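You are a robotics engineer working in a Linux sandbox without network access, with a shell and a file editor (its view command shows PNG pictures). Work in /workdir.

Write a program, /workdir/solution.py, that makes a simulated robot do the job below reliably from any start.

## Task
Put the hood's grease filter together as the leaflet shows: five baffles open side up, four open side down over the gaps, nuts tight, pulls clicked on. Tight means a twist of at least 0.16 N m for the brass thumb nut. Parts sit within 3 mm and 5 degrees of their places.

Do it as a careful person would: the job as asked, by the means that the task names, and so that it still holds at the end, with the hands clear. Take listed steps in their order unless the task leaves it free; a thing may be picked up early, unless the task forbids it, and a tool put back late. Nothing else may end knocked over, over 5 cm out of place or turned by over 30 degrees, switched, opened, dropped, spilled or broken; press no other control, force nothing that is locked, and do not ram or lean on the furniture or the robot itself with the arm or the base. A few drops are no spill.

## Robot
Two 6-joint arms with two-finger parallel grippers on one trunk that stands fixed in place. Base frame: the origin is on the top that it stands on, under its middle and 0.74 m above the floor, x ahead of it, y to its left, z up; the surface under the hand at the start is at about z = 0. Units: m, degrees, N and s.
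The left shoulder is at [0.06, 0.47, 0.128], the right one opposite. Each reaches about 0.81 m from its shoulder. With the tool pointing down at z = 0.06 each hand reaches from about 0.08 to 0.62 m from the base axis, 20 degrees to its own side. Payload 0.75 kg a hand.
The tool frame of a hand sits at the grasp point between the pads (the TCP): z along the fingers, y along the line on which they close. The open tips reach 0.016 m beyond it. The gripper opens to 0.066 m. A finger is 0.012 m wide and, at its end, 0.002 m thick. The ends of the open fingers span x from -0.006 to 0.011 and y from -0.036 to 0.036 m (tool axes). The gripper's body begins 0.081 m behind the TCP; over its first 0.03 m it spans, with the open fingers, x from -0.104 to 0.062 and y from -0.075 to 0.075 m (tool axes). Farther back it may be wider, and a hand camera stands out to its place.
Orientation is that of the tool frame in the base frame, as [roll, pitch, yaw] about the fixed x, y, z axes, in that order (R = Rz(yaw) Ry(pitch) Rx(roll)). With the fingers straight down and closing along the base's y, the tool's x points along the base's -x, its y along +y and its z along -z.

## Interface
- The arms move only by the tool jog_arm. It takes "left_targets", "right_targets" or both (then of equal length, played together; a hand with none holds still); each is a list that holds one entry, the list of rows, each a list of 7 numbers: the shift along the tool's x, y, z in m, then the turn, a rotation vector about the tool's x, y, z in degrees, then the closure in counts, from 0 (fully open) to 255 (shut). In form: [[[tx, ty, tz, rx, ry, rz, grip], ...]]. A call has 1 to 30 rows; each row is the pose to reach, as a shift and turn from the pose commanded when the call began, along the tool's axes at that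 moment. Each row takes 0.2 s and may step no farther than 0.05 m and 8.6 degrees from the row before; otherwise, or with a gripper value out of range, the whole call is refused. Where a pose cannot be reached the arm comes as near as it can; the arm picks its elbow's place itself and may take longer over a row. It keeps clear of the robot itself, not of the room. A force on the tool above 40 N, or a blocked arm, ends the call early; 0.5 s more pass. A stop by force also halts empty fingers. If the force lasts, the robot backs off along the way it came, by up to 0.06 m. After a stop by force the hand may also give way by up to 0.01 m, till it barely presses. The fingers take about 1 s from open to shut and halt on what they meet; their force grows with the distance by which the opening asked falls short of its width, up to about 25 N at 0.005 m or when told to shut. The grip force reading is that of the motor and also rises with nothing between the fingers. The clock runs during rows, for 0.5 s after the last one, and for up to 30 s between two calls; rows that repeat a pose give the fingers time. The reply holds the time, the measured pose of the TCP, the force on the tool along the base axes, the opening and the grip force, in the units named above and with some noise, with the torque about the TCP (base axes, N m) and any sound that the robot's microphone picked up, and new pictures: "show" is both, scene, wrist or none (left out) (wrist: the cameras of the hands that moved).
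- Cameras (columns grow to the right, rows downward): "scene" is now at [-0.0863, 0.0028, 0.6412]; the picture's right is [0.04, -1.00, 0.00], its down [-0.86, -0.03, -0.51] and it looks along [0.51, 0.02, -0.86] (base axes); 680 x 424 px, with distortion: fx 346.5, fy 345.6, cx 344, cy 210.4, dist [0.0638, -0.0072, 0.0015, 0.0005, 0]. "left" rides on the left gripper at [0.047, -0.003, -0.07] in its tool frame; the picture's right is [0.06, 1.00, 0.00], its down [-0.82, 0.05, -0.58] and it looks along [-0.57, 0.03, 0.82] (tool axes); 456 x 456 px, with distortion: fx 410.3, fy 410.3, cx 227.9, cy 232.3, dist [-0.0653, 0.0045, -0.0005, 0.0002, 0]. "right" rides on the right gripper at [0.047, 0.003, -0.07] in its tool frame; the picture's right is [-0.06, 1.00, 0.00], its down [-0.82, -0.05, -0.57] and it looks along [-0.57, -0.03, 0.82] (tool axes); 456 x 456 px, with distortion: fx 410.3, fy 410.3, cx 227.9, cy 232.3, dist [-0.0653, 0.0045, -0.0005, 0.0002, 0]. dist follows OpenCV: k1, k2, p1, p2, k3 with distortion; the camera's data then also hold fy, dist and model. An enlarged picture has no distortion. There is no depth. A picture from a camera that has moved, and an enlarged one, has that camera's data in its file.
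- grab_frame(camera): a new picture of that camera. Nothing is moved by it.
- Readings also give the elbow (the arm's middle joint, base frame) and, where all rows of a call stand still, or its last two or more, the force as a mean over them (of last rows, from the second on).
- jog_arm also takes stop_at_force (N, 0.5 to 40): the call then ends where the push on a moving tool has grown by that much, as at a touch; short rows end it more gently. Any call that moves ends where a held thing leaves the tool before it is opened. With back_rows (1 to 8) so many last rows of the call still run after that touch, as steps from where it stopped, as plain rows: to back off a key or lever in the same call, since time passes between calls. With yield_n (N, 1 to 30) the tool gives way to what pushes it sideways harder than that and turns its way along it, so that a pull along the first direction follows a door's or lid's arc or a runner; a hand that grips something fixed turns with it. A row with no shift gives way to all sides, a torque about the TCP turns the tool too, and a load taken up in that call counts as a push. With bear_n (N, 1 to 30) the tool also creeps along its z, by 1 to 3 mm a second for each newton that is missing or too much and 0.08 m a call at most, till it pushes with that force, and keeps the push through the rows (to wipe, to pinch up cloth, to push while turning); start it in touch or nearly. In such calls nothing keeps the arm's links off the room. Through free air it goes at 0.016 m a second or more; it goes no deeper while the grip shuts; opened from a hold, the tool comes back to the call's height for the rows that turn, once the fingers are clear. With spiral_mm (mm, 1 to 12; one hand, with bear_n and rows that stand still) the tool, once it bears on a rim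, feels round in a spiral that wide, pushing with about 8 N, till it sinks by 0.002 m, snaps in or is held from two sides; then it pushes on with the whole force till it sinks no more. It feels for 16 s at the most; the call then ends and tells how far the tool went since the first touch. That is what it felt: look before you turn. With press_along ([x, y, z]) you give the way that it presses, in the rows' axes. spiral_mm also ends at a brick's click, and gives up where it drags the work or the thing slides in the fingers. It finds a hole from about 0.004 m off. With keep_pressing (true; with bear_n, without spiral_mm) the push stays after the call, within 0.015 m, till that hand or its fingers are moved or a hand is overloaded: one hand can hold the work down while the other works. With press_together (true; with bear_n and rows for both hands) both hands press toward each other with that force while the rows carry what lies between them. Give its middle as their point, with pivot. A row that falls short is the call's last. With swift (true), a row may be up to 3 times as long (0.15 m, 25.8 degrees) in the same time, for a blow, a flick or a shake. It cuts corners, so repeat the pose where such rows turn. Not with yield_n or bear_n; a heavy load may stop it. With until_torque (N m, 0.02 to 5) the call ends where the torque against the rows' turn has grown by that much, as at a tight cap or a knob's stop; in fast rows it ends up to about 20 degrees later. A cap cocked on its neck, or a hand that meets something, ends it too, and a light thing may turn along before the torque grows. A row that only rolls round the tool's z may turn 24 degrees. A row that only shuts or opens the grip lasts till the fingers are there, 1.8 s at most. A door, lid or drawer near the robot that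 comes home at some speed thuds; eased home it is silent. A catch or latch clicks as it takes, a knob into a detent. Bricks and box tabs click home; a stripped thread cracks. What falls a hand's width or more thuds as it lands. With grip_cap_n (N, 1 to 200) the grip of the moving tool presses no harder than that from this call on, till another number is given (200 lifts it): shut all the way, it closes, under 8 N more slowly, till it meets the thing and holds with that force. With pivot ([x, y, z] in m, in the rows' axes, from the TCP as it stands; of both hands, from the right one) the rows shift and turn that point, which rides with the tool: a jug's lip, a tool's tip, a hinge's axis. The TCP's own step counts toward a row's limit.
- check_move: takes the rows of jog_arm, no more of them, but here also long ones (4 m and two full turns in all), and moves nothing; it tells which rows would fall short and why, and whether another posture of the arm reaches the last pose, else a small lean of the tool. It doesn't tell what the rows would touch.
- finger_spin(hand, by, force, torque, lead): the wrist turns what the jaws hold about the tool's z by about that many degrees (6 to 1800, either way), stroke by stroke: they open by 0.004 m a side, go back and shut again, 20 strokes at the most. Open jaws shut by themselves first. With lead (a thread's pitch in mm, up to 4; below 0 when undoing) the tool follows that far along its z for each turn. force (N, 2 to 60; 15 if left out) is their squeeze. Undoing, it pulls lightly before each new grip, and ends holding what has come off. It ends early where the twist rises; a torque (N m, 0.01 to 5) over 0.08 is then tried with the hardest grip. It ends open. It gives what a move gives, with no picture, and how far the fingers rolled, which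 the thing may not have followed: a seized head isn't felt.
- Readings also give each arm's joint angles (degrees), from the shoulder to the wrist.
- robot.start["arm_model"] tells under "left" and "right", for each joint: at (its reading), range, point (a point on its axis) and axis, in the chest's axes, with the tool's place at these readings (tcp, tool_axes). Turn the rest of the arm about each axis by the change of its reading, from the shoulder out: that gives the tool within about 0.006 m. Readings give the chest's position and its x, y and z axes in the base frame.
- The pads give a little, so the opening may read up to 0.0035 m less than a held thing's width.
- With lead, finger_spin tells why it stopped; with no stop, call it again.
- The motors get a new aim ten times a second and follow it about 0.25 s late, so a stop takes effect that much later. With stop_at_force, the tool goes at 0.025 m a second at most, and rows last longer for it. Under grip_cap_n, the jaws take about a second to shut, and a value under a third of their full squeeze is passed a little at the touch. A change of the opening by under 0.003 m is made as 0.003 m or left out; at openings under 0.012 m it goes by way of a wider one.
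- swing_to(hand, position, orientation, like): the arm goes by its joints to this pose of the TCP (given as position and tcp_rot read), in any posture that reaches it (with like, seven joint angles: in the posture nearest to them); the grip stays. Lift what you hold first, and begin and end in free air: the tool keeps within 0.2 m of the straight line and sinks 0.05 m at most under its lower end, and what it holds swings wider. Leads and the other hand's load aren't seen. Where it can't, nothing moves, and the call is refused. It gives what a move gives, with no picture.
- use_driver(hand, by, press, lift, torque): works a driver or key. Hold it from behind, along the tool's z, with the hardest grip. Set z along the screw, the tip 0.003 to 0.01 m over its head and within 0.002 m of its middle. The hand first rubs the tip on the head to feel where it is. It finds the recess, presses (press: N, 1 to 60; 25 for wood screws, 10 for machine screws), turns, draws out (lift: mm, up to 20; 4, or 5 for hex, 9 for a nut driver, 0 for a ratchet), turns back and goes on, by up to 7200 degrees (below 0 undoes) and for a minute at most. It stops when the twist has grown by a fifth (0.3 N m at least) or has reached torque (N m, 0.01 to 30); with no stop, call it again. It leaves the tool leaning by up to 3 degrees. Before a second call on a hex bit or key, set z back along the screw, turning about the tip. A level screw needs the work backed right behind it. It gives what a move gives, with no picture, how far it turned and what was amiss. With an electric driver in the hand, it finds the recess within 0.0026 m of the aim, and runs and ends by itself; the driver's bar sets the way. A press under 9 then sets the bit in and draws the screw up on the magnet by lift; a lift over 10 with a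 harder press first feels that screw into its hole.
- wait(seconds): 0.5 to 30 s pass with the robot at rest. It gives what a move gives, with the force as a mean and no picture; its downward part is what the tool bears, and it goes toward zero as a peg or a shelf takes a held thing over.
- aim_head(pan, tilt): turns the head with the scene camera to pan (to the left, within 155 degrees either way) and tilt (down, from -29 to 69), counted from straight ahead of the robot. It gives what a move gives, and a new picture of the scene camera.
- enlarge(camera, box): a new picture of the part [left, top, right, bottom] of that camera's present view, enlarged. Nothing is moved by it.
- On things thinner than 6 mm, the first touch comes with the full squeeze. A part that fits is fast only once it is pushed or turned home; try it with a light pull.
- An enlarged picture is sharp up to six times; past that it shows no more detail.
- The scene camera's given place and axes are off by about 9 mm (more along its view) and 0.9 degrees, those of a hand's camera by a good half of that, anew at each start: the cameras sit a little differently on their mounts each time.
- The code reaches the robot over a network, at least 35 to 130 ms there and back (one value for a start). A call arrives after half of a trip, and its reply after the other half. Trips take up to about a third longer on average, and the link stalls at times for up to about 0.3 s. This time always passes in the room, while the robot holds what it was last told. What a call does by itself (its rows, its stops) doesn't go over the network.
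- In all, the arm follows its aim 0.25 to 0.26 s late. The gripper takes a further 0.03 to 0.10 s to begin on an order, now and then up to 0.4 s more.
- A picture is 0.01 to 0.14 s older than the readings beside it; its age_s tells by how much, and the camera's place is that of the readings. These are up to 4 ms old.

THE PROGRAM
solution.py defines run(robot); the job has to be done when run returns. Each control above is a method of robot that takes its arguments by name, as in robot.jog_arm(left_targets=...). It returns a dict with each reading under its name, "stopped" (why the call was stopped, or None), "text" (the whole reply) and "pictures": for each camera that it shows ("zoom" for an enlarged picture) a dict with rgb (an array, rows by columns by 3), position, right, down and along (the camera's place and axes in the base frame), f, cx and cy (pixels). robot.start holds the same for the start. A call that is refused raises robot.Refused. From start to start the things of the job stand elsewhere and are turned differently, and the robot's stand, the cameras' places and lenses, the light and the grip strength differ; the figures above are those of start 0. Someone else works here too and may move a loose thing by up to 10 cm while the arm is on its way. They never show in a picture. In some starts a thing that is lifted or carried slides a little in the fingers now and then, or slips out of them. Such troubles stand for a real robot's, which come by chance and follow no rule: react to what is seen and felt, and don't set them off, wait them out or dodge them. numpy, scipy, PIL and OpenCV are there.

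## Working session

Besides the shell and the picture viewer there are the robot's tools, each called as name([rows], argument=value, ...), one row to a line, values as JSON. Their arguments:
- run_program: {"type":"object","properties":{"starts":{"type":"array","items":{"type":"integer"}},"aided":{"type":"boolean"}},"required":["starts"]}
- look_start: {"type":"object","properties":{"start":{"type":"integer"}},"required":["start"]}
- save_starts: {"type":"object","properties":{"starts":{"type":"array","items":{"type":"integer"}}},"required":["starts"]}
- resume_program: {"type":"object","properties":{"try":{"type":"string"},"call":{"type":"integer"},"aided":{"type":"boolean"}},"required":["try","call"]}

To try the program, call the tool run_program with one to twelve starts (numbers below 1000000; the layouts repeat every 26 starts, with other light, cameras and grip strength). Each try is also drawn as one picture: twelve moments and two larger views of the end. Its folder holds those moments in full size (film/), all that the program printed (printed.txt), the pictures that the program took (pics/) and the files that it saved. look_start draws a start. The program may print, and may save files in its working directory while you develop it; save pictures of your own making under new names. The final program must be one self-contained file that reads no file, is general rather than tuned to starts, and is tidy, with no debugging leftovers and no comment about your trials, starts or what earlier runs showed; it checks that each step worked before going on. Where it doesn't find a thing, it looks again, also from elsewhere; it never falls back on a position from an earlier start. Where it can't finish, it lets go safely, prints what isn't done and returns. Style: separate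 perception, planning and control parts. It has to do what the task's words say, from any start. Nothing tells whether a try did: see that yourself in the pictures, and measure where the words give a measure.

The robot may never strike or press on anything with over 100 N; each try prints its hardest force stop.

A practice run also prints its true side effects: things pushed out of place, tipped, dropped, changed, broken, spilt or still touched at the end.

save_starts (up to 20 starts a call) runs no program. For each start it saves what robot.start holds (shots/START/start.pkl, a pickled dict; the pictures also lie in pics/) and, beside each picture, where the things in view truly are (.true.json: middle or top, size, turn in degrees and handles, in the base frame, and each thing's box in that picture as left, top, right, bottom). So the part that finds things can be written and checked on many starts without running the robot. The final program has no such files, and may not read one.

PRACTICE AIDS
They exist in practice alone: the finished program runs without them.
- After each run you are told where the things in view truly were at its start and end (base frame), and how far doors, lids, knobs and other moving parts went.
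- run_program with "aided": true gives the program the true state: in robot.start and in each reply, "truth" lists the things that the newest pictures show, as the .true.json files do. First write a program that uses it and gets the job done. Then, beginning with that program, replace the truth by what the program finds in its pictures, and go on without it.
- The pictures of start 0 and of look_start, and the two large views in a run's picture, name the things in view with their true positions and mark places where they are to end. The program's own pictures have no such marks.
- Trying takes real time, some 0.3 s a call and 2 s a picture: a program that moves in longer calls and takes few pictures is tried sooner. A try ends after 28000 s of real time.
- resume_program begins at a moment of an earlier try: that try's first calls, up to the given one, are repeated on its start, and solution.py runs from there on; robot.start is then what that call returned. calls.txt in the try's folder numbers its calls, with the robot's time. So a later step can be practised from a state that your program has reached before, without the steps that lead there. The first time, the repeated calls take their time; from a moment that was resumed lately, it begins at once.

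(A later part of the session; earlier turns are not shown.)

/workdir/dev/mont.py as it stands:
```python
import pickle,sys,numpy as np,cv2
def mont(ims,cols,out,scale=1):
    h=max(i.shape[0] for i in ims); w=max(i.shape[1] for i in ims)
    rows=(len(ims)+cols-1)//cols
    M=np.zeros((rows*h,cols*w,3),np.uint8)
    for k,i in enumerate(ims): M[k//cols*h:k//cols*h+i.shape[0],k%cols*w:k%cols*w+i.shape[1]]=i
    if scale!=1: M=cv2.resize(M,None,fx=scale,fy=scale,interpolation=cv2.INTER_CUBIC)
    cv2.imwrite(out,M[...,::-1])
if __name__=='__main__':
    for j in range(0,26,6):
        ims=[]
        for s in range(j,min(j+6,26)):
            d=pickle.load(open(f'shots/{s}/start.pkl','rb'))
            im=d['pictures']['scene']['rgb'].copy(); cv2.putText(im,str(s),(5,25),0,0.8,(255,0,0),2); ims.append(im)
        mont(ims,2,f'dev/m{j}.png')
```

```bash
cd /workdir; cat src/e_eyes.py src/h_arm.py
```

```text
# ======================================================================================
# Perception: the bench and the things on it
# ======================================================================================

class Thing(Body):
    """The frame, a part, a mat or the leaflet. Its parent is the hand that holds it or the frame that it sits in."""

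    def __init__(self, belief, kind):
        super().__init__(belief, None, np.eye(4), spread(0, 0))
        self.kind, self.shape = kind, kind.shape
        self.found, self.setbacks = False, 0

    def set_loose(self, place, deviations):
        """Starts afresh from a pose in the room; the doubt is along its heading, across it and upward."""
        self.put(None, place, spread(0, 0))
        self.belief.loosen(self.block, deviations, place[:3, :3].T @ rot(Z * heading(place)))

    def misfit(self, target):
        """How far its ends are from those at a target pose: the most sideways, and the highest."""
        misses = carry(self.pose(), self.kind.ends) - carry(target, self.kind.ends)
        return float(np.hypot(misses[:, 0], misses[:, 1]).max()), float(misses[:, 2].max())


class Relief:
    """The height of whatever stands on the table, as a grid."""

    CELL = 1.5 * MM
    CORNER, SIZE = np.array([-0.24, -0.9]), np.array([760, 1200])

    def __init__(self, solids):
        self.tight = np.zeros(self.SIZE, np.float32)
        for shape, place in solids:
            for planes, corners in shape.solids:
                normals = planes[:, :3] @ place[:3, :3].T
                self._add(normals, planes[:, 3] - normals @ place[:3, 3], carry(place, corners))
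        self.roomy = cv2.dilate(self.tight, np.ones((5, 5)))

    def _cells(self, points):
        return ((points[..., :2] - self.CORNER) / self.CELL + 0.5).astype(int).clip(0, self.SIZE - 1)

    def _add(self, normals, offsets, corners):
        low, high = self._cells(corners.min(axis=0) - self.CELL), self._cells(corners.max(axis=0) + self.CELL) + 1
        xs, ys = (self.CORNER[k] + self.CELL * np.arange(low[k], high[k]) for k in (0, 1))
        offsets = offsets - 0.6 * self.CELL * np.hypot(normals[:, 0], normals[:, 1])
        room = -(xs[:, None, None] * normals[:, 0] + ys[:, None] * normals[:, 1] + offsets)
        up = normals[:, 2] > 1e-4
        top = (room[..., up] / normals[up, 2]).min(axis=2)
        inside = (room[..., ~up] >= top[..., None] * normals[~up, 2]).all(axis=2)
        window = self.tight[low[0]:high[0], low[1]:high[1]]
        np.maximum(window, np.where(inside, np.minimum(top, corners[:, 2].max()), 0), out=window)

    def under(self, points, roomy=False):
        """The heights at these points; `roomy` counts in what stands a few millimetres beside them."""
        cells = self._cells(points)
        return (self.roomy if roomy else self.tight)[cells[..., 0], cells[..., 1]]

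    def headroom(self, points, roomy=False):
        """How far the lowest of each set of points stays above it."""
        return (points[..., 2] - self.under(points, roomy)).min(axis=-1)


class Bench:
    """Everything that is known about the robot's arms and what stands around them."""

    def __init__(self, start):
        self.belief = Belief()
        self.hands = {side: Hand(self.belief, side, start) for side in SIDES}
        self.things = [Thing(self.belief, kind) for kind in KINDS for _ in range(kind.count)]
        self.frame, self.leaflet = self.things[:2]
        self.fixtures = [(HEAD_POLE, np.eye(4))]
        self.fixtures += [(ARM_BASE, shift(*hand.linkage.shoulder[:2])) for hand in self.hands.values()]

    def found(self):
        return [thing for thing in self.things if thing.found]

    def missing(self, kind):
        return [thing for thing in self.things if thing.kind is kind and not thing.found]

    def loose(self, kind):
        return [thing for thing in self.found() if thing.kind is kind and thing.parent is None]

    def held(self, side):
        return next((thing for thing in self.found() if thing.parent is self.hands[side]), None)

    def relief(self, without=()):
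        """The relief of all that is not held. The leaflet counts with a margin and with the wall behind it."""
        standing = [thing for thing in self.found() if thing not in without and not isinstance(thing.parent, Hand)]
        return Relief(self.fixtures + [(BACKDROP if thing is self.leaflet else thing.shape, thing.pose())
                                       for thing in standing])


class Eyes:
    """Takes pictures and corrects the belief by them."""

    def __init__(self, link, bench):
        self.link, self.bench, self.belief, self.hands = link, bench, bench.belief, bench.hands
        self.wide = View(link.reply["pictures"]["scene"])
        self.head = Body(self.belief, None, self.wide.reported, spread((4.5, 4.5, 8), 0.6))
        for side, hand in self.hands.items():
            hand.read_view(View(link.reply["pictures"][side]))

    def from_hand(self, side):
        hand = self.hands[side]
        view = View(self.link.call("grab_frame", camera=side)["pictures"][side])
        hand.read_view(view)
        view.camera = hand.camera
        return view

    def aim_head(self, point):
        x, y, z = point - self.head.pose()[:3, 3]
        pan, tilt = math.atan2(point[1], point[0] + 0.12) / DEG, math.atan2(-z, math.hypot(x, y)) / DEG
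        self.wide = View(self.link.call("aim_head", pan=pan, tilt=min(tilt, 68.0))["pictures"]["scene"])
        self.head.nominal = self.wide.reported

    def from_head(self, points, border=0.02):
        """An enlarged picture of the head's camera that holds these points."""
        if not self.wide.contains(self.wide.project(carry(inv(self.head.pose()), points)), 15).all():
            self.aim_head(points.mean(axis=0))
        local = carry(inv(self.head.pose()), points)
        pixels = self.wide.project(local)
        half = np.ptp(pixels, axis=0) / 2 + border * self.wide.focal / local[:, 2].mean()
        half = np.clip((half / self.wide.size).max(), 1 / 12, 0.45) * self.wide.size
        middle = np.clip((pixels.min(axis=0) + pixels.max(axis=0)) / 2, half, self.wide.size - half)
        corners = np.r_[middle - half, middle + half].round().astype(int).tolist()
        view = View(self.link.call("enlarge", camera="scene", box=corners)["pictures"]["zoom"])
        self.head.nominal, view.camera = view.reported, self.head
        return view

    def blockers(self, view, thing, state=None):
        """The (shape, pose, margin) of whatever may hide a thing in a picture."""
        others = [other for other in self.bench.found() if thing not in (other, other.parent) and other.kind is not MATS]
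        found = [(other.shape, other.pose(state), -0.12 * MM) for other in others]
        for hand in self.hands.values():
            solids = hand.solids(hand.joints, state)
            found.append((*solids[0], 1.5 * MM))
            if view.camera is not hand.camera:
                found += [(*solid, 5 * MM) for solid in solids[1:]]
        return found

    def fit(self, view, thing):
        """Fits a thing to a picture, together with the parts that sit in it."""
        shape = thing.shape.joined([(part.shape, part.local()) for part in self.bench.found() if part.parent is thing])
        return self.belief.fit(view, view.camera, thing, shape, functools.partial(self.blockers, view, thing))

    def see(self, view, thing, least=0.55, jump=None):
        """Whether the picture shows the thing about where it is believed to be; if so, the belief learns from it.

        With `jump`, the thing may also have moved by about that much since it was last seen.
        """
        fit, before = self.fit(view, thing), self.belief.covariance.copy()
        if jump is not None and fit.extent > (45 if thing.kind is FRAMES else 0):
            thing.loosen(jump)
            other = self.fit(view, thing)
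            if other.support >= least and other.merit > fit.merit + 0.8 * math.sqrt(other.extent):
                fit = other
            else:
                self.belief.covariance = before
        if fit.support >= least:
            self.belief.accept(fit)
        return fit.support >= least

    def see_fingers(self, view, side):
        """Finds where the hand's camera sits by the outline of the empty fingers."""
        hand = self.hands[side]
        fit = self.belief.fit(view, hand.camera, hand, finger_faces(round(hand.opening / MM)), lambda state: [])
        if fit.support >= 0.7:
            self.belief.accept(fit)
        return fit.support >= 0.7
# ======================================================================================
# Control: one arm
# ======================================================================================

class Link:
    """Passes calls to the robot and their readings to the hands."""

    def __init__(self, robot, hands):
        self.robot, self.hands, self.reply = robot, hands, robot.start

    def call(self, name, **arguments):
        try:
            reply = getattr(self.robot, name)(**arguments)
        except self.robot.Refused as refusal:
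            raise Setback(f"{name} was refused: {refusal}") from refusal
        if "left_position" in reply:
            self.reply = reply
            for hand in self.hands.values():
                hand.read(reply)
        return reply


class Arm:
    """Moves one arm. Its joints are soft and rub, so each command allows for the sag and friction expected.

    `goal` holds the joint angles at which it is meant to be, and `aim` the pose last commanded for them.
    """

    ROW_SHIFT, ROW_TURN, ROW_ROLL = 0.042, 7.4 * DEG, 23 * DEG

    def __init__(self, link, hand):
        self.link, self.hand, self.side = link, hand, hand.side
        self.closure, self.load = 0, 0.0
        self.bias = np.zeros(6)
        self.lose_track()

    def softness(self, joints):
        """How far each joint rests beyond its command, and by how much friction can hold it to either side."""
        torques = self.hand.linkage.weight_torques(joints, self.load)
        sag = np.radians([0, 0.133, 0.16, 0.6, 0.6, 0] * torques) + self.bias
        return sag, np.radians([0.13, 0.15 + 0.07 * abs(torques[1]), 0.4, 0.17, 0.25, 0.15])

    def lose_track(self):
        """Guesses the commanded pose from the readings, after a call that went its own way."""
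        self.goal = self.hand.joints
        self.aim = self.hand.linkage.tool(self.goal - self.softness(self.goal)[0])
        self.tracked = False

    def regain_track(self):
        """Sets the commanded pose outright. The tool has to be in free air."""
        angles = Rotation.from_matrix(self.aim[:3, :3]).as_euler("xyz", degrees=True)
        self.link.call("swing_to", hand=self.side, position=self.aim[:3, 3].tolist(), orientation=angles.tolist(),
                       like=self.link.reply[self.side + "_joint angles"])
        self.tracked = True

    def _jog(self, steps, **options):
        rows = [[*map(float, step[:3]), *(float(angle) / DEG for angle in step[3:]), self.closure] for step in steps]
        reply = self.link.call("jog_arm", **{self.side + "_targets": [rows]}, **options)
        return reply["stopped"] or ("out of reach" if "out of reach" in reply["text"] else None)

    def _play(self, commands):
        """Sends joint commands as rows."""
        for first in range(0, len(commands), 22):
            poses = [self.hand.linkage.tool(joints) for joints in commands[first:first + 22]]
            stopped = self._jog([offset(inv(self.aim) @ p) for p in poses])
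            if stopped:
                self.lose_track()
                raise Setback(f"the {self.side} arm stopped: {stopped}")
            self.aim = poses[-1]

    def follow(self, path, pace=1.0):
        """Runs along a list of joint angles, with a gentle start and stop."""
        path = np.vstack([self.goal, *path])
        steps = [gap(a, b) for a, b in itertools.pairwise(map(self.hand.linkage.tool, path))]
        rows = np.cumsum([0] + [1e-6 + max(norm(s[:3]) / self.ROW_SHIFT, norm(s[3:]) / self.ROW_TURN) for s in steps])
        count = math.ceil(rows[-1] / pace) + 2
        speeds = np.minimum(np.minimum(np.arange(count) + 1, count - np.arange(count)), 3)
        marks = np.cumsum(np.r_[0, speeds]) / speeds.sum() * rows[-1]
        points = np.column_stack([np.interp(marks, rows, angles) for angles in path.T])
        commands = []
        for before, joints in itertools.pairwise(points):
            sag, friction = self.softness(joints)
            commands.append(joints - sag + friction * np.tanh((joints - before) / (0.03 * DEG)))
        self.goal = path[-1]
        self._play(commands)

    def intended(self):
        """The true pose at which the tool is meant to be."""
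        return self.hand.links(self.goal)[2]

    def slide(self, *targets, pace=0.5):
        """Moves the tool along straight lines through true poses."""
        path = []
        for start, end in itertools.pairwise([self.intended(), *targets]):
            step = gap(start, end)
            count = math.ceil(max(norm(step[:3]) / (10 * MM), norm(step[3:]) / (3 * DEG), 0.1))
            path += [self.hand.joints_for(self.hand.leaned(moved(start, step * (k + 1) / count))) for k in range(count)]
        self.follow(path, pace)

    def learn_sag(self):
        """Takes in by how much the joints missed their goal. The tool has to be in free air."""
        self.bias += 0.6 * np.clip(self.hand.joints - self.goal, -0.8 * DEG, 0.8 * DEG)
        self.goal = self.hand.joints

    def roll(self, angle, **options):
        """Rolls the tool about its own axis. Returns whether it was stopped on the way."""
        count = math.ceil(abs(angle) / self.ROW_ROLL)
        stopped = self._jog([np.r_[0, 0, 0, 0, 0, share] for share in np.linspace(0, angle, count + 1)[1:]], **options)
        if stopped:
            self.aim, self.tracked = self.hand.reading, False
            self.goal = np.r_[self.goal[:5], self.hand.joints[5]]
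        else:
            self.aim = self.aim @ turn(Z, angle)
            self.goal = self.goal + [0, 0, 0, 0, 0, angle]
        return bool(stopped)

    def twist(self):
        """The torque that resists a forward roll, in N m, with the wrist's own friction."""
        return -float(self.hand.reading[:3, 2] @ self.link.reply[self.side + "_ft_torque"])

    def ask_opening(self, width):
        """Sets the opening that the next rows ask for."""
        self.closure = int(np.clip(round(255 * (1 - width / FULL_OPENING)), 0, 255))

    def open_to(self, width):
        self.ask_opening(width)
        if self._jog([np.zeros(6)]):
            self.lose_track()
```

```bash
cd /workdir; cat src/i_skills.py
```

```text
# ======================================================================================
# Control: the steps of the work
# ======================================================================================

class Skills:
    """The handling steps. Each looks before it acts, checks its result and raises a Setback if that is wrong."""

    SLIDE_IN_HAND = spread((6, 0.3, 4), (0.5, 5, 0.5))
    FRAME_NUDGE = spread((5, 5, 0), (0, 0, 1.2))
    PARK = np.radians([58, -5, 100, 0, 85, 0])
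    WANTED_TWIST, LEAST_TWIST = 0.25, 0.19

    def __init__(self, link, bench, eyes, finder, planner):
        self.link, self.bench, self.eyes, self.finder, self.planner = link, bench, eyes, finder, planner
        self.arms = {side: Arm(link, hand) for side, hand in bench.hands.items()}
        self.frame = bench.frame

    # --- getting about

    def travel(self, side, joints):
        arm = self.arms[side]
        if not arm.tracked:
            arm.regain_track()
        arm.follow(self.planner.path(side, arm.goal, joints))

    def parked(self, side):
        return np.abs(self.arms[side].goal - self.PARK * [self.arms[side].hand.linkage.outward, 1, 1, 1, 1, 1]).max() < 3 * DEG

    def park(self, side):
        if not self.parked(side):
            self.travel(side, self.PARK * [self.arms[side].hand.linkage.outward, 1, 1, 1, 1, 1])

    def go_to(self, side, tool):
        """Brings a hand to a pose in free air, with the other arm out of the way."""
        hand = self.arms[side].hand
        self.park(OTHER[side])
        self.travel(side, hand.joints_for(hand.leaned(tool)).clip(hand.linkage.lowest, hand.linkage.highest))

    def rise(self, side, back=0.0):
        """Draws the tool back along its own axis by `back`, and then up until it is above everything."""
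        arm = self.arms[side]
        drawn = arm.intended() @ shift(z=-back)
        arm.slide(drawn, shift(z=max(0.0, 0.105 - drawn[2, 3])) @ drawn)

    def get_clear(self, side):
        """Gets a hand into free air from wherever a setback has left it."""
        arm, thing = self.arms[side], self.bench.held(side)
        if thing and not self.grips(side, thing.kind):
            self.finder.lose(thing)
            thing, arm.load = None, 0.0
        if not thing and arm.closure == 255:
            arm.open_to(max(arm.hand.opening + NARROW_PLAY, 0.04))
        if not self.parked(side):
            self.rise(side, 0.0 if thing else 0.05)

    # --- looking

    def see_frame(self, view):
        """Follows the frame, which the work may push about a little."""
        self.frame.loosen(spread((0.2, 0.2, 0), (0, 0, 0.05)))
        return self.eyes.see(view, self.frame, 0.45, self.FRAME_NUDGE)

    def overview(self, *things):
        """A picture of the head's camera that holds these things."""
        return self.eyes.from_head(np.vstack([carry(thing.pose(), thing.shape.corners) for thing in things]), 0.015)

    def grips(self, side, kind):
        """Whether the shut fingers stand as far apart as they do on a part of this kind."""
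        return -4 * MM < self.arms[side].hand.opening - kind.width < 3 * MM

    def watch(self, side, thing, *others):
        """Looks at a held part, which may have slid in the fingers, and at the frame.

        If things are named, the head looks too, at those.
        """
        if not self.grips(side, thing.kind):
            raise Setback(f"the {thing.kind.name} has left the {side} hand")
        for view in [self.eyes.from_hand(side)] + [self.overview(*others) for _ in others[:1]]:
            self.see_frame(view)
            self.eyes.see(view, thing, 0.5, self.SLIDE_IN_HAND)

    # --- picking up

    def _close_on(self, side, thing, grip):
        """Goes in to a grip with a last look on the way, shuts the fingers and takes the part as held."""
        arm, hand = self.arms[side], self.arms[side].hand
        arm.slide(thing.pose() @ grip @ shift(z=-0.028))
        if not self.eyes.see(self.eyes.from_hand(side), thing, 0.5, spread((4, 4, 1), (1, 1, 2))):
            raise Setback(f"the {thing.kind.name} doesn't show between the fingers")
        arm.learn_sag()
        arm.slide(thing.pose() @ grip, pace=0.25)
        x, _, z, _, pitch, _ = offset(inv(hand.pose()) @ thing.pose() @ grip)
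        arm.open_to(0.0)
        if not self.grips(side, thing.kind):
            raise Setback(f"the {side} hand missed the {thing.kind.name}")
        square = turn(X, math.atan(grip[1, 2] / grip[1, 1]))
        thing.put(hand, nudge([x, 0, z, 0, pitch, 0]) @ inv(grip @ about(PINCH, square)), spread((1, 0.4, 1), (0.7, 1, 0.5)))
        arm.load = thing.kind.mass

    def pick(self, side, thing, tool, place):
        """Picks a part up. Returns False, with the hand above it, if it lies so differently that the plan is void."""
        arm, spin = self.arms[side], inv(thing.pose()) @ place
        arm.ask_opening(thing.kind.width + WIDE_PLAY)
        self.go_to(side, tool @ shift(z=-0.09))
        thing.set_loose(thing.pose() @ spin, spread(0, 0))
        if not self.finder.confirm(self.eyes.from_hand(side), thing, max(0.5, 0.7 - 0.07 * thing.setbacks)):
            self.finder.lose(thing)
            raise Setback(f"the {thing.kind.name} isn't where it was")
        change = gap(place, thing.pose())
        if norm(change[:3]) > 8 * MM or norm(change[3:]) > (10 + 5 * thing.setbacks) * DEG:
            thing.setbacks += 0.5
            return False
        self._close_on(side, thing, inv(place) @ tool)
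        self.rise(side)
        self.watch(side, thing)
        return True

    def pass_on(self, side, thing, giving, spin, grip):
        """Hands a part to the other hand."""
        taker = self.arms[OTHER[side]]
        self.go_to(side, giving)
        self.watch(side, thing, thing)
        thing.put(thing.parent, thing.local() @ spin, spread(1.5, 1))
        taker.ask_opening(thing.kind.width + WIDE_PLAY + 4 * MM)
        self.travel(taker.side, taker.hand.joints_for(thing.pose() @ grip @ shift(z=-0.075)))
        taker.learn_sag()
        if not self.eyes.see(self.eyes.from_hand(taker.side), thing, 0.5, spread(4, 2)):
            raise Setback(f"the {thing.kind.name} doesn't show to the other hand")
        self._close_on(taker.side, thing, grip)
        giver = self.arms[side]
        giver.open_to(thing.kind.width + WIDE_PLAY + 4 * MM)
        giver.load = 0.0
        giver.slide(giver.intended() @ shift(z=-0.075))
        self.park(side)
        self.watch(taker.side, thing)

    # --- putting down

    def _let_go(self, side, thing):
        arm, place = self.arms[side], thing.pose()
        arm.open_to(thing.kind.width + NARROW_PLAY)
        arm.load = 0.0
        thing.set_loose(place, spread((2, 2, 1.5), 1))
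        self.rise(side, 0.04)

    def set_down(self, side, thing, place):
        """Lays a held part on a free spot."""
        arm = self.arms[side]
        self.go_to(side, shift(z=0.075) @ place @ inv(thing.local()))
        self.watch(side, thing)
        arm.slide(shift(z=0.012) @ place @ inv(thing.local()))
        self.watch(side, thing, thing)
        arm.learn_sag()
        arm.slide(shift(z=-MM) @ place @ inv(thing.local()), pace=0.15)
        self._let_go(side, thing)
        thing.set_loose(place, spread((3, 3, 0.5), 1))

    def lay_in(self, side, thing, seat, place):
        """Lowers a held part into its seat. Returns False if it has slid so far that the plan is void."""
        arm, spin = self.arms[side], inv(self.frame.pose() @ seat.above(0)) @ place

        def goal(height):
            return self.frame.pose() @ seat.above(height) @ spin

        def tool(height):
            return goal(height) @ inv(thing.local())

        def sinks_to(height):
            arm.slide(tool(height), pace=0.1)
            self.watch(side, thing)
            if thing.misfit(goal(height))[1] > 3.5 * MM:
                arm.slide(*(shift(r * math.cos(a), r * math.sin(a)) @ tool(height)
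                            for r, a in zip([2.5 * MM] * 8 + [0], np.arange(9) * math.pi / 4)), pace=0.05)
                self.watch(side, thing)
            return thing.misfit(goal(height))[1] <= 3.5 * MM

        hover = seat.entry + 5 * MM
        self.go_to(side, tool(max(hover + 0.03, 0.09 - goal(0)[2, 3])))
        for _ in range(3):
            self.watch(side, thing)
            if arm.hand.leeway(np.array([tool(0), tool(hover)])).min() < -0.5 * DEG:
                self.rise(side)
                return False
            for attempt in range(4):
                arm.slide(tool(hover), pace=0.3)
                self.watch(side, thing, *[thing, self.frame] * (attempt == 0))
                arm.learn_sag()
                if thing.misfit(goal(hover))[0] < (0.8 + 0.2 * attempt) * MM:
                    break
            if (seat.entry < 12 * MM or sinks_to(seat.entry - 8 * MM)) and sinks_to(-1.5 * MM):
                break
            arm.slide(shift(z=hover + 2 * MM) @ arm.intended())
        else:
            raise Setback(f"the {seat.name} doesn't go into its seat")
        self._let_go(side, thing)
        if not self.sits(side, thing, seat, seat.above(0) @ spin):
            raise Setback(f"the {seat.name} doesn't lie in its seat")
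        seat.thing = thing
        return True

    def sits(self, side, thing, seat, local):
        """Whether the hand's and the head's camera show a part at this pose in the frame. If not, it counts as loose."""
        thing.put(self.frame, local, spread((0.6, 0.6, 0.5), 0.3))
        seen = False
        for view in (self.eyes.from_hand(side), self.overview(self.frame)):
            self.see_frame(view)
            jump = spread((3, 3, 5), 8) if thing.kind.is_round else spread((2.5, 2.5, 8), (4, 3, 1))
            seen = self.eyes.see(view, thing, 0.42, jump) or seen
        aside, above = thing.misfit(self.frame.pose() @ local)
        if seen and aside < max(seat.caught, 4 * MM) and above < seat.caught:
            thing.put(self.frame, local, spread(0.5, 0.3))
            return True
        thing.set_loose(thing.pose(), spread(2, 2))
        if not seen:
            self.finder.lose(thing)
        return False

    # --- work on the frame

    def draw_frame(self, side, grip, way):
        """Draws the frame towards the robot by its near rail."""
        arm = self.arms[side]
        arm.ask_opening(FRAMES.width + WIDE_PLAY + 4 * MM)
        self.go_to(side, self.frame.pose() @ grip @ shift(z=-0.08))
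        if not self.see_frame(self.eyes.from_hand(side)):
            raise Setback("the frame doesn't show")
        arm.slide(self.frame.pose() @ grip)
        arm.open_to(0.0)
        start, backward = arm.hand.pose(), -self.frame.pose()[:3, 0]
        for _ in range(2):
            left = way - gap(start, arm.hand.pose())[:3] @ backward
            arm.slide(pose(backward * np.clip(left, 0, way)) @ arm.intended(), pace=0.2)
        self.frame.set_loose(pose(gap(start, arm.hand.pose())[:3] * [1, 1, 0]) @ self.frame.pose(), spread((4, 4, 0.05), (0.05, 0.05, 2)))
        arm.slide(arm.hand.pose())
        arm.open_to(FRAMES.width + WIDE_PLAY + 4 * MM)
        self.rise(side, 0.04)
        self.see_frame(self.overview(self.frame))
        self.see_frame(self.eyes.from_hand(side))

    def _upright(self, side, point, roll):
        """The tool's pose, as upright as can be, with its axis through a point 12 mm ahead of it, at this roll."""
        hand = self.arms[side].hand
        tool = hand.leaned(pose(point + 12 * MM * Z, turn(Y, math.pi)))
        tool = hand.links(np.r_[hand.joints_for(tool)[:5], roll])[2]
        return pose(point - 12 * MM * tool[:3, 2], tool)

    def screw(self, seat):
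        """Runs a nut down its stud, stroke by stroke, and tightens it."""
        nut, opening = seat.thing, NUTS.width + 11 * MM

        def centre():
            return (self.frame.pose() @ seat.place)[:3, 3] + 3 * MM * Z

        side, (first, last) = self.planner.upright_hand(centre() + 12 * MM * Z, opening, [nut])
        arm, stroke = self.arms[side], min(270, (last - first - 45 * DEG) // (45 * DEG) * 45) * DEG
        arm.ask_opening(opening)
        self.go_to(side, self._upright(side, centre() + 0.045 * Z, first))
        self.see_frame(self.eyes.from_hand(side))
        arm.slide(self._upright(side, centre() + 0.02 * Z, first))
        self.see_frame(self.eyes.from_hand(side))
        arm.learn_sag()
        frictions, turned, twist = [0.04], 0.0, 0.0
        for count in itertools.count():
            if count % 3 == 0:
                self.see_frame(self.eyes.from_hand(side))
                arm.slide(self._upright(side, centre(), first), pace=0.2)
            arm.open_to(0.0)
            if not self.grips(side, NUTS):
                seat.thing = None
                self.finder.lose(nut)
                raise Setback("the thumb nut isn't on its stud")
            if arm.roll(stroke, until_torque=0.06):
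                twist = self._tighten(arm, last, np.median(frictions))
            else:
                frictions.append(arm.twist())
            turned += arm.goal[5] - first
            arm.open_to(opening)
            if twist >= self.LEAST_TWIST or turned > 12 * 2 * math.pi:
                break
            arm.roll(first - arm.goal[5])
        self.rise(side, 0.03)
        if not self.sits(side, nut, seat, seat.place) or twist < self.LEAST_TWIST:
            nut.found = True
            nut.put(self.frame, seat.above(0), spread((0.6, 0.6, 3), 0.3))
            raise Setback("the thumb nut isn't tight on its bar")
        seat.done = True

    def _tighten(self, arm, last_roll, friction):
        """Turns on in small steps until the nut holds the wanted twist. Returns the highest twist reached."""
        highest = arm.twist() - friction
        for _ in range(10):
            if highest >= self.WANTED_TWIST or arm.goal[5] > last_roll - 2 * DEG:
                break
            arm.follow([arm.goal + [0, 0, 0, 0, 0, min(max((self.WANTED_TWIST - highest) * 50, 3), 8) * DEG]])
            highest = max(highest, arm.twist() - friction)
        arm.follow([arm.goal - [0, 0, 0, 0, 0, 3 * DEG]])
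        return highest

    def press(self, seat):
        """Pushes a pull down with the shut fingertips until it is heard to snap on."""
        pull = seat.thing

        def tool(height):
            top = (self.frame.pose() @ seat.place)[:3, 3] + (14 * MM + height) * Z
            return self._upright(side, top, roll) @ shift(-FINGER_MIDDLE, 0, -4 * MM)

        side, rolls = self.planner.upright_hand(pull.pose()[:3, 3] + 0.03 * Z, 0.0, [pull])
        arm, roll = self.arms[side], np.clip(self.arms[side].goal[5], *rolls)
        arm.ask_opening(0.0)
        self.go_to(side, tool(0.04))
        for height in (0.012, 0.005):
            self.see_frame(self.eyes.from_hand(side))
            arm.learn_sag()
            arm.slide(tool(height), pace=0.3)
        for depth in np.arange(4, 29, 3) * MM:
            arm.slide(tool(-depth), pace=0.1)
            seat.done = any(sound in self.link.reply["text"] for sound in ("snap", "click"))
            if seat.done:
                break
        arm.slide(tool(0.02))
        arm.ask_opening(FULL_OPENING)
        self.rise(side)
        if not self.sits(side, pull, seat, seat.place) and not seat.done:
            seat.thing = None
        if not seat.done:
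            raise Setback("the pull didn't snap on")
```

```bash
cd /workdir; cat src/j_job.py; cat dev/helpers.py dev/load.py
```

```text
# ======================================================================================
# The job
# ======================================================================================

class Job:
    """Works through the leaflet's steps, one move at a time, and plans anew after each."""

    MOST_SETBACKS, MOST_MOVES = 10, 24
    PARTS = (BARS, MATS, BAFFLES, NUTS, PULLS)

    def __init__(self, robot):
        self.bench = Bench(robot.start)
        link = Link(robot, self.bench.hands)
        self.eyes = Eyes(link, self.bench)
        self.finder, self.planner = Finder(self.eyes), Planner(self.bench)
        self.skills = Skills(link, self.bench, self.eyes, self.finder, self.planner)
        self.steps = leaflet_steps()
        self.prepared, self.drawn = 0, False
        self.thing = self.seat = None
        self.searched_for = set()

    def open_seats(self):
        """The seats that are not done, step by step."""
        steps = [[seat for seat in step if not seat.done] for step in self.steps]
        return [step for step in steps if step]

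    def work(self):
        """Goes on until all is done, or until one seat has taken too many tries."""
        preparations = [self.find_frame, *(functools.partial(self.calibrate, side) for side in SIDES), self.survey,
                        self.draw_frame]
        setbacks = moves = 0
        while self.open_seats() and setbacks <= self.MOST_SETBACKS and moves <= self.MOST_MOVES:
            left = sum(map(len, self.open_seats())) - self.prepared
            try:
                if self.prepared < len(preparations):
                    preparations[self.prepared]()
                    self.prepared += 1
                else:
                    self.advance()
            except Setback as setback:
                print(f"Trying again: {setback}.")
                setbacks += 1
                self.recover()
            moves += 1
            if sum(map(len, self.open_seats())) - self.prepared < left:
                setbacks = moves = 0

    def finish(self):
        """Puts down what is still held, takes the hands away and tells what isn't done."""
        for side in SIDES:
            for _ in range(3):
                try:
                    if self.bench.held(side):
                        self.skills.set_down(side, self.bench.held(side), self.planner.spot(side, self.bench.held(side)))
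                    self.skills.park(side)
                    break
                except Setback:
                    self.recover()
        undone = [seat.name for step in self.open_seats() for seat in step]
        print("Not done: " + ", ".join(undone) + "." if undone else "The grease filter is put together.")

    # --- getting ready

    def find_frame(self):
        for side in SIDES:
            self.skills.park(side)
        for areas in ([box((0.15, 0.55), (-0.33, 0.33), (0,))], Finder.TILES):
            self.finder.search([FRAMES], areas, 0.65)
        if not self.bench.frame.found:
            raise Setback("the frame doesn't show")
        self.finder.find_leaflet()

    def calibrate(self, side):
        """Looks at the frame from several postures, which shows how the arm and its camera truly stand."""
        arm = self.skills.arms[side]
        outward, seen = arm.hand.linkage.outward, 0
        for opening, (x, y), distance, yaw, lean in ((66, (0, 0.05), 0.34, 0, 10), (50, (0.02, 0.02), 0.26, -40, 5),
                                                     (None, (0.06, 0.08), 0.22, 35, -5), (None, (-0.06, 0.06), 0.22, -80, 15),
                                                     (None, (0.03, 0.1), 0.2, 0, -10)):
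            point = carry(self.bench.frame.pose(), [(x, y * outward, 0.02)])[0]
            arm.ask_opening(opening * MM if opening else FULL_OPENING)
            self.skills.go_to(side, self.planner.viewpoint(side, point, distance, [yaw * outward * DEG], lean * DEG))
            view = self.eyes.from_hand(side)
            if opening:
                self.eyes.see_fingers(view, side)
            seen += self.eyes.see(view, self.bench.frame, 0.6)
        if seen < 3:
            raise Setback(f"the {side} hand's camera doesn't show the frame")

    def survey(self):
        for side in SIDES:
            self.skills.park(side)
        self.finder.search(self.PARTS, Finder.TILES, 0.7)
        self.bench.fixtures += [(BAR_RESTS, bar.pose()) for bar in self.bench.loose(BARS)]

    def draw_frame(self):
        plan = self.planner.frame_pull()
        if plan and not self.drawn:
            self.drawn = True
            self.skills.draw_frame(*plan)

    # --- the work

    def advance(self):
        """Makes the next move: fastens a part that lies on its seat, goes on with a held one, or picks one up."""
        seats, *later = self.open_seats()
        laid = next((seat for seat in seats if seat.thing), None)
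        side = next((side for side in SIDES if self.bench.held(side)), None)
        if laid:
            self.thing = laid.thing
            (self.skills.screw if laid.kind is NUTS else self.skills.press)(laid)
        elif side:
            self.carry_on(side, self.bench.held(side), self.seat)
        else:
            self.look_for(seats[0].kind)
            self.seat, self.thing, side, tool, place = self.planner.next_pick(seats, sum(later, []))
            self.skills.pick(side, self.thing, tool, place)

    def carry_on(self, side, thing, seat):
        move, plan = self.planner.next_move(side, thing, seat)
        if move == "pass":
            self.skills.pass_on(side, thing, *plan)
        elif move == "set down":
            self.skills.set_down(side, thing, plan)
        elif self.skills.lay_in(side, thing, seat, plan):
            seat.done = not seat.proud

    def look_for(self, kind):
        """Searches for the missing parts of a kind: where they were, all over, and then with the hands' cameras."""
        missing = self.bench.missing(kind)
        if not missing or (self.bench.loose(kind) and self.searched_for.issuperset(missing)):
            return
        for side in SIDES:
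            self.skills.park(side)
        last_seen = [thing.pose()[:3, 3] * [1, 1, 0] for thing in missing if thing.pose()[0, 3]]
        self.finder.search([kind], [point + box((-0.22, 0.22), (-0.24, 0.24), (0,)) for point in last_seen], 0.68)
        self.finder.search([kind], Finder.TILES, 0.68)
        for x, y in ((0.13, 0.63), (0.4, 0.6), (0.6, 0.35), (0.35, 0.33), (0.1, 0.2), (0.32, 0.05)):
            for side in SIDES[::-1]:
                if self.bench.missing(kind):
                    point = np.array([x, y * self.bench.hands[side].linkage.outward, 0])
                    self.skills.go_to(side, self.planner.viewpoint(side, point, 0.34, np.arange(8) * 45 * DEG, 15 * DEG))
                    self.finder.search_view([kind], self.eyes.from_hand(side), 0.62)
        if self.bench.missing(kind):
            for side in SIDES:
                self.skills.park(side)
            self.finder.search([kind], Finder.TILES, 0.55)
        self.searched_for = set(self.bench.missing(kind))
        if not self.bench.loose(kind):
            raise Setback(f"no {kind.name} is to be seen")

    def recover(self):
        """Brings both hands into free air after a setback, and notes a part that has left the fingers."""
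        if self.thing:
            self.thing.setbacks += 1
        for side in sorted(SIDES, key=lambda side: self.bench.held(side) is not None):
            try:
                self.skills.get_clear(side)
            except Setback as setback:
                print(f"While getting clear, {setback}.")


def run(robot):
    job = Job(robot)
    job.work()
    job.finish()
import glob,os,sys,time,pickle,traceback
from mont import mont
np.set_printoptions(suppress=True,linewidth=200,precision=2)
def mmd(g): return np.r_[g[:3]*1000,g[3:]/DEG].round(1)
def P(T): return '(%.0f %.0f %.1f yaw %.1f tilt %.1f)'%(*T[:3,3]*1000,heading(T)/DEG,math.acos(np.clip(T[2,2],-1,1))/DEG)
def draw(fit,k=1,im=None):
    if im is None: im=cv2.resize(fit.view.rgb,None,fx=k,fy=k,interpolation=cv2.INTER_CUBIC)
    if len(fit.chosen) and hasattr(fit,'found') and len(fit.found)==len(fit.chosen):
        for u,v,f in zip(fit.pixels(fit.unknowns,-0.0003),fit.pixels(fit.unknowns,0.0003),fit.found):
            cv2.line(im,tuple((((u+.5)*k-.5)*16).astype(int)),tuple((((v+.5)*k-.5)*16).astype(int)),(0,255,0) if f>.5 else (255,0,0),1,cv2.LINE_AA,4)
    return im
def save(name,im): cv2.imwrite(name,np.ascontiguousarray(im[...,::-1]))
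NAMES={id(k.shape):k.name.split()[-1] for k in KINDS}
class Dbg:
    n=0; t0=time.time(); calls=0; time=0; file=None; view=None; im=None; name=None; row=0; robot=None; fits=[]; stop=None; truth=[]; truth_at=-1; moves=0; frame=None
class Halt(BaseException): pass
def log(*a):
    if Dbg.file is None: Dbg.file=open('log.txt','a')
    print('[%d %.0fs]'%(Dbg.calls,Dbg.time),*a,file=Dbg.file,flush=True)
SHARED={k:v for k,v in globals().items() if isinstance(v,(Shape,Kind))}
class _P(pickle.Pickler):
    def persistent_id(self,o):
        if isinstance(o,(Shape,Kind)):
            for k,v in SHARED.items():
                if v is o: return k
        if o is Dbg.robot and o is not None: return 'robot'
        if isinstance(o,np.ndarray) and o.shape==(8000,4,4): return 'meet'
class _U(pickle.Unpickler):
    def persistent_load(self,k):
        if k=='meet': return Planner(type('B',(),{'hands':0})).meeting_poses
        return Dbg.robot if k=='robot' else SHARED[k]
def checkpoint(job):
    os.makedirs('ck',exist_ok=True)
    w=job.eyes.wide; keep=(w.rgb,w.log,w._maps); w.rgb=w.log=None; w._maps={}
    l=job.eyes.link; r=l.reply; l.reply={k:v for k,v in r.items() if k!='pictures'}
    with open('ck/%04d.pkl'%Dbg.calls,'wb') as f: _P(f).dump(job)
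    w.rgb,w.log,w._maps=keep; l.reply=r
def restore(run,call):
    with open('/workdir/runs/%s/ck/%04d.pkl'%(run,call),'rb') as f: state=_U(f).load()
    Dbg.calls=call
    return state
def wrap_method(cls,name,before=None,after=None):
    f0=getattr(cls,name)
    def f(self,*a,**k):
        if before: before(self,*a,**k)
        t=time.time(); r=f0(self,*a,**k)
        if after: after(self,r,time.time()-t,*a,**k)
        return r
    f.__name__=name; setattr(cls,name,f)
def F(arm): return np.array(arm.link.reply[arm.side+'_force']).round(0)
def instrument(robot,pics=True):
    Dbg.robot=robot
    os.makedirs('fits',exist_ok=True)
    def fitted(self,f,dt,view,camera,body,shape,blockers):
        f.name=body.kind.name.split()[-1] if hasattr(body,'kind') else 'fingers'; f.ch=mmd(offset(inv(f.place(np.zeros(6)))@f.place(f.unknowns)))
        f.im=draw(f) if pics else None
        if Dbg.view is not view: Dbg.view,Dbg.im,Dbg.name,Dbg.row=view,view.rgb.copy(),'fits/%04d%s.jpg'%(Dbg.calls,'H' if view.size[0]>460 else ''),0
        Dbg.fits.append(f)
    wrap_method(Belief,'fit',after=fitted)
    def show(f,tag):
        log('   ',tag,'H' if f.view.size[0]>460 else 'w',f.name,'%.2f ext %.0f u %.1f'%(f.support,f.extent,norm(f.unknowns)),f.ch,'of',' '.join('%.2f/%.0f'%(g.support,g.merit) for g in Dbg.fits),'(#%d)'%[g is f for g in Dbg.fits].index(True)); Dbg.fits=[]
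        if pics:
            m=(f.im!=f.view.rgb).any(2); Dbg.im[m]=f.im[m]; Dbg.row+=1
            cv2.putText(Dbg.im,'c%d %s %s %.2f'%(Dbg.calls,tag,f.name,f.support),(4,14+13*Dbg.row),0,0.4,(255,255,0),1); cv2.imwrite(Dbg.name,Dbg.im[...,::-1],[cv2.IMWRITE_JPEG_QUALITY,90])
    wrap_method(Belief,'accept',before=lambda self,f:show(f,'ok'))
    def flush(*a,**k):
        if Dbg.fits: show(max(Dbg.fits,key=lambda f:f.merit),'NO')
    for c,n in ((Eyes,'see'),(Eyes,'see_fingers'),(Finder,'confirm'),(Finder,'_verify')): wrap_method(c,n,after=flush)
    wrap_method(Finder,'_best',before=lambda self,v,t,places,*a:(flush(),log('  try',t.kind.name,P(places[0]))))
    c0=Link.call
    def call(self,name,**kw):
        flush()
        try: r=c0(self,name,**kw)
        except Exception as e:
            log('REFUSED',name,e); raise
        Dbg.calls+=1; Dbg.time=r.get('time',Dbg.time)
        if r.get('truth') and name in('enlarge','grab_frame'):
            tr=r['truth']; tr=tr['things'] if isinstance(tr,dict) else tr
            if Dbg.truth_at!=Dbg.moves: Dbg.truth=[]
            Dbg.truth=Dbg.truth+tr; Dbg.truth_at=Dbg.moves
        if name in('jog_arm','swing_to'): Dbg.moves+=1
        if r.get('stopped'): log('STOPPED',name,r['stopped'])
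        extra=[l for l in r['text'].split('\n') if not l.startswith(('time','left_','right_','chest','head pan','left joints','right joints'))]
        if extra and name not in('enlarge','grab_frame','check_move','aim_head','swing_to'): log('TEXT',name,extra)
        return r
    Link.call=call
    def versus(self,r,dt,side,thing,*a):
        if Dbg.truth_at!=Dbg.moves: return
        key=thing.kind.name.split()[-1]; p=thing.pose()[:3,3]*1000
        c=[t for t in Dbg.truth if key in t['name']]
        Dbg.frame=next((t for t in Dbg.truth if 'frame' in t['name']),Dbg.frame)
        if not c or not Dbg.frame: return
        t=min(c,key=lambda t:norm(np.array(t['centre'])*1000-p))
        fe=self.frame.pose()[:3,3]*1000-np.array(Dbg.frame['centre'])*[1000,1000,0]
        z=carry(thing.pose(),thing.shape.corners)[:,2]*1000
        log('  TRUTH',key,'err',(p-np.array(t['centre'])*1000-fe).round(1),'frame err',fe.round(1),'foot/top err',(np.array([z.min(),z.max()])-np.array(t['foot_top_z'])*1000).round(1),'true rel',((np.array(t['centre'])-Dbg.frame['centre'])*1000+[0,0,25]).round(),'yaw',t['yaw'],Dbg.frame['yaw'],'tilt',t['tilt'])
    wrap_method(Skills,'watch',after=versus); wrap_method(Skills,'sits',after=versus)
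    def world(self,*a,**k):
        for t in self.bench.things: log('  thing',t.kind.name,P(t.pose()) if t.found else 'MISSING')
    wrap_method(Job,'survey',after=world)
    def step(self):
        checkpoint(self); log('CK real %.0f cpu %.0f'%(time.time()-Dbg.t0,time.process_time()),'open',[len(s) for s in self.open_seats()])
        if Dbg.stop and Dbg.stop(self): raise Halt
    for n in ('advance','survey','draw_frame'): wrap_method(Job,n,before=step)
    wrap_method(Job,'calibrate',after=lambda self,r,dt,s:log('calibrated',s,self.bench.belief.mean[self.bench.hands[s].zeros]/DEG,'cam',mmd(self.bench.belief.mean[self.bench.hands[s].camera.block]),'head',mmd(self.bench.belief.mean[self.eyes.head.block])))
    wrap_method(Job,'recover',before=lambda self:(log('SETBACK',sys.exc_info()[1]),setattr(Dbg,'n',Dbg.n+1)))
    wrap_method(Planner,'next_pick',after=lambda self,r,dt,*a:log('PICK',r[0].name,(r[0].place[:2,3]*1000),r[2],P(r[4]),'grip',mmd(offset(inv(r[4])@r[3]@turn(Y,math.pi))),'%.1fs'%dt))
    wrap_method(Planner,'next_move',after=lambda self,r,dt,s,t,seat:log('MOVE',r[0],s,P(r[1][0] if r[0]=='pass' else r[1]),'held',mmd(offset(inv(t.local())@turn(Y,math.pi))),*(['then',mmd(offset(r[1][2]@turn(Y,math.pi)))] if r[0]=='pass' else []),'%.1fs'%dt))
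    wrap_method(Planner,'frame_pull',after=lambda self,r,dt:log('PULL FRAME',r and (r[0],r[2])))
    wrap_method(Planner,'upright_hand',after=lambda self,r,dt,*a:log('UPRIGHT',r[0],np.degrees(r[1])))
    wrap_method(Thing,'misfit',after=lambda self,r,dt,T:log('  misfit %.1f %.1f'%(r[0]*1000,r[1]*1000),mmd(gap(T,self.pose()))))
    wrap_method(Arm,'learn_sag',before=lambda self:log('  dq',self.side[0],(self.hand.joints-self.goal)/DEG,'bias',self.bias/DEG))
    wrap_method(Arm,'open_to',after=lambda self,r,dt,w:log('  open',self.side[0],'%.0f -> %.1f'%(w*1000,self.hand.opening*1000),F(self),mmd(gap(self.intended(),self.hand.pose()))))
    wrap_method(Arm,'slide',after=lambda self,r,dt,*a,**k:log('  slid',self.side[0],'%.0f'%(self.hand.pose()[2,3]*1000),mmd(gap(a[-1],self.hand.pose())),F(self)))
    wrap_method(Arm,'roll',after=lambda self,r,dt,a,**k:a>0 and log('  roll %.0f'%(self.goal[5]/DEG),'twist %.2f'%self.twist(),'STOP'*r))
    wrap_method(Skills,'_tighten',after=lambda self,r,dt,*a:log('  tightened %.2f'%r,'friction %.2f'%a[2]))
def dev_run(robot,resume=None,stop=None):
    instrument(robot); Dbg.stop=stop
    try:
        job=restore(*resume) if resume else Job(robot)
        job.work(); job.finish(); log('END real %.0f'%(time.time()-Dbg.t0),[len(s) for s in job.open_seats()])
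    except Halt: log('HALT')
    except Exception:
        log('CRASH',traceback.format_exc()); raise
DOWN=rot(Y*math.pi)
def down(x,y,z,yaw=0,lean=0): return pose((x,y,z),rot(Z*yaw*DEG)@rot(-Y*lean*DEG)@DOWN)
"""exec this to get the src modules plus debugging helpers (they live in module 'sol', so that states can be pickled)"""
import glob,os,sys,types
sys.path.insert(0,'/workdir/dev')
sol=sys.modules['sol']=types.ModuleType('sol')
for _f in sorted(glob.glob('/workdir/src/[a-z]_*.py'))+['/workdir/dev/helpers.py']: exec(compile(open(_f).read(),_f,'exec'),sol.__dict__)
globals().update({k:v for k,v in sol.__dict__.items() if not k.startswith('__') and k!='run'})
```

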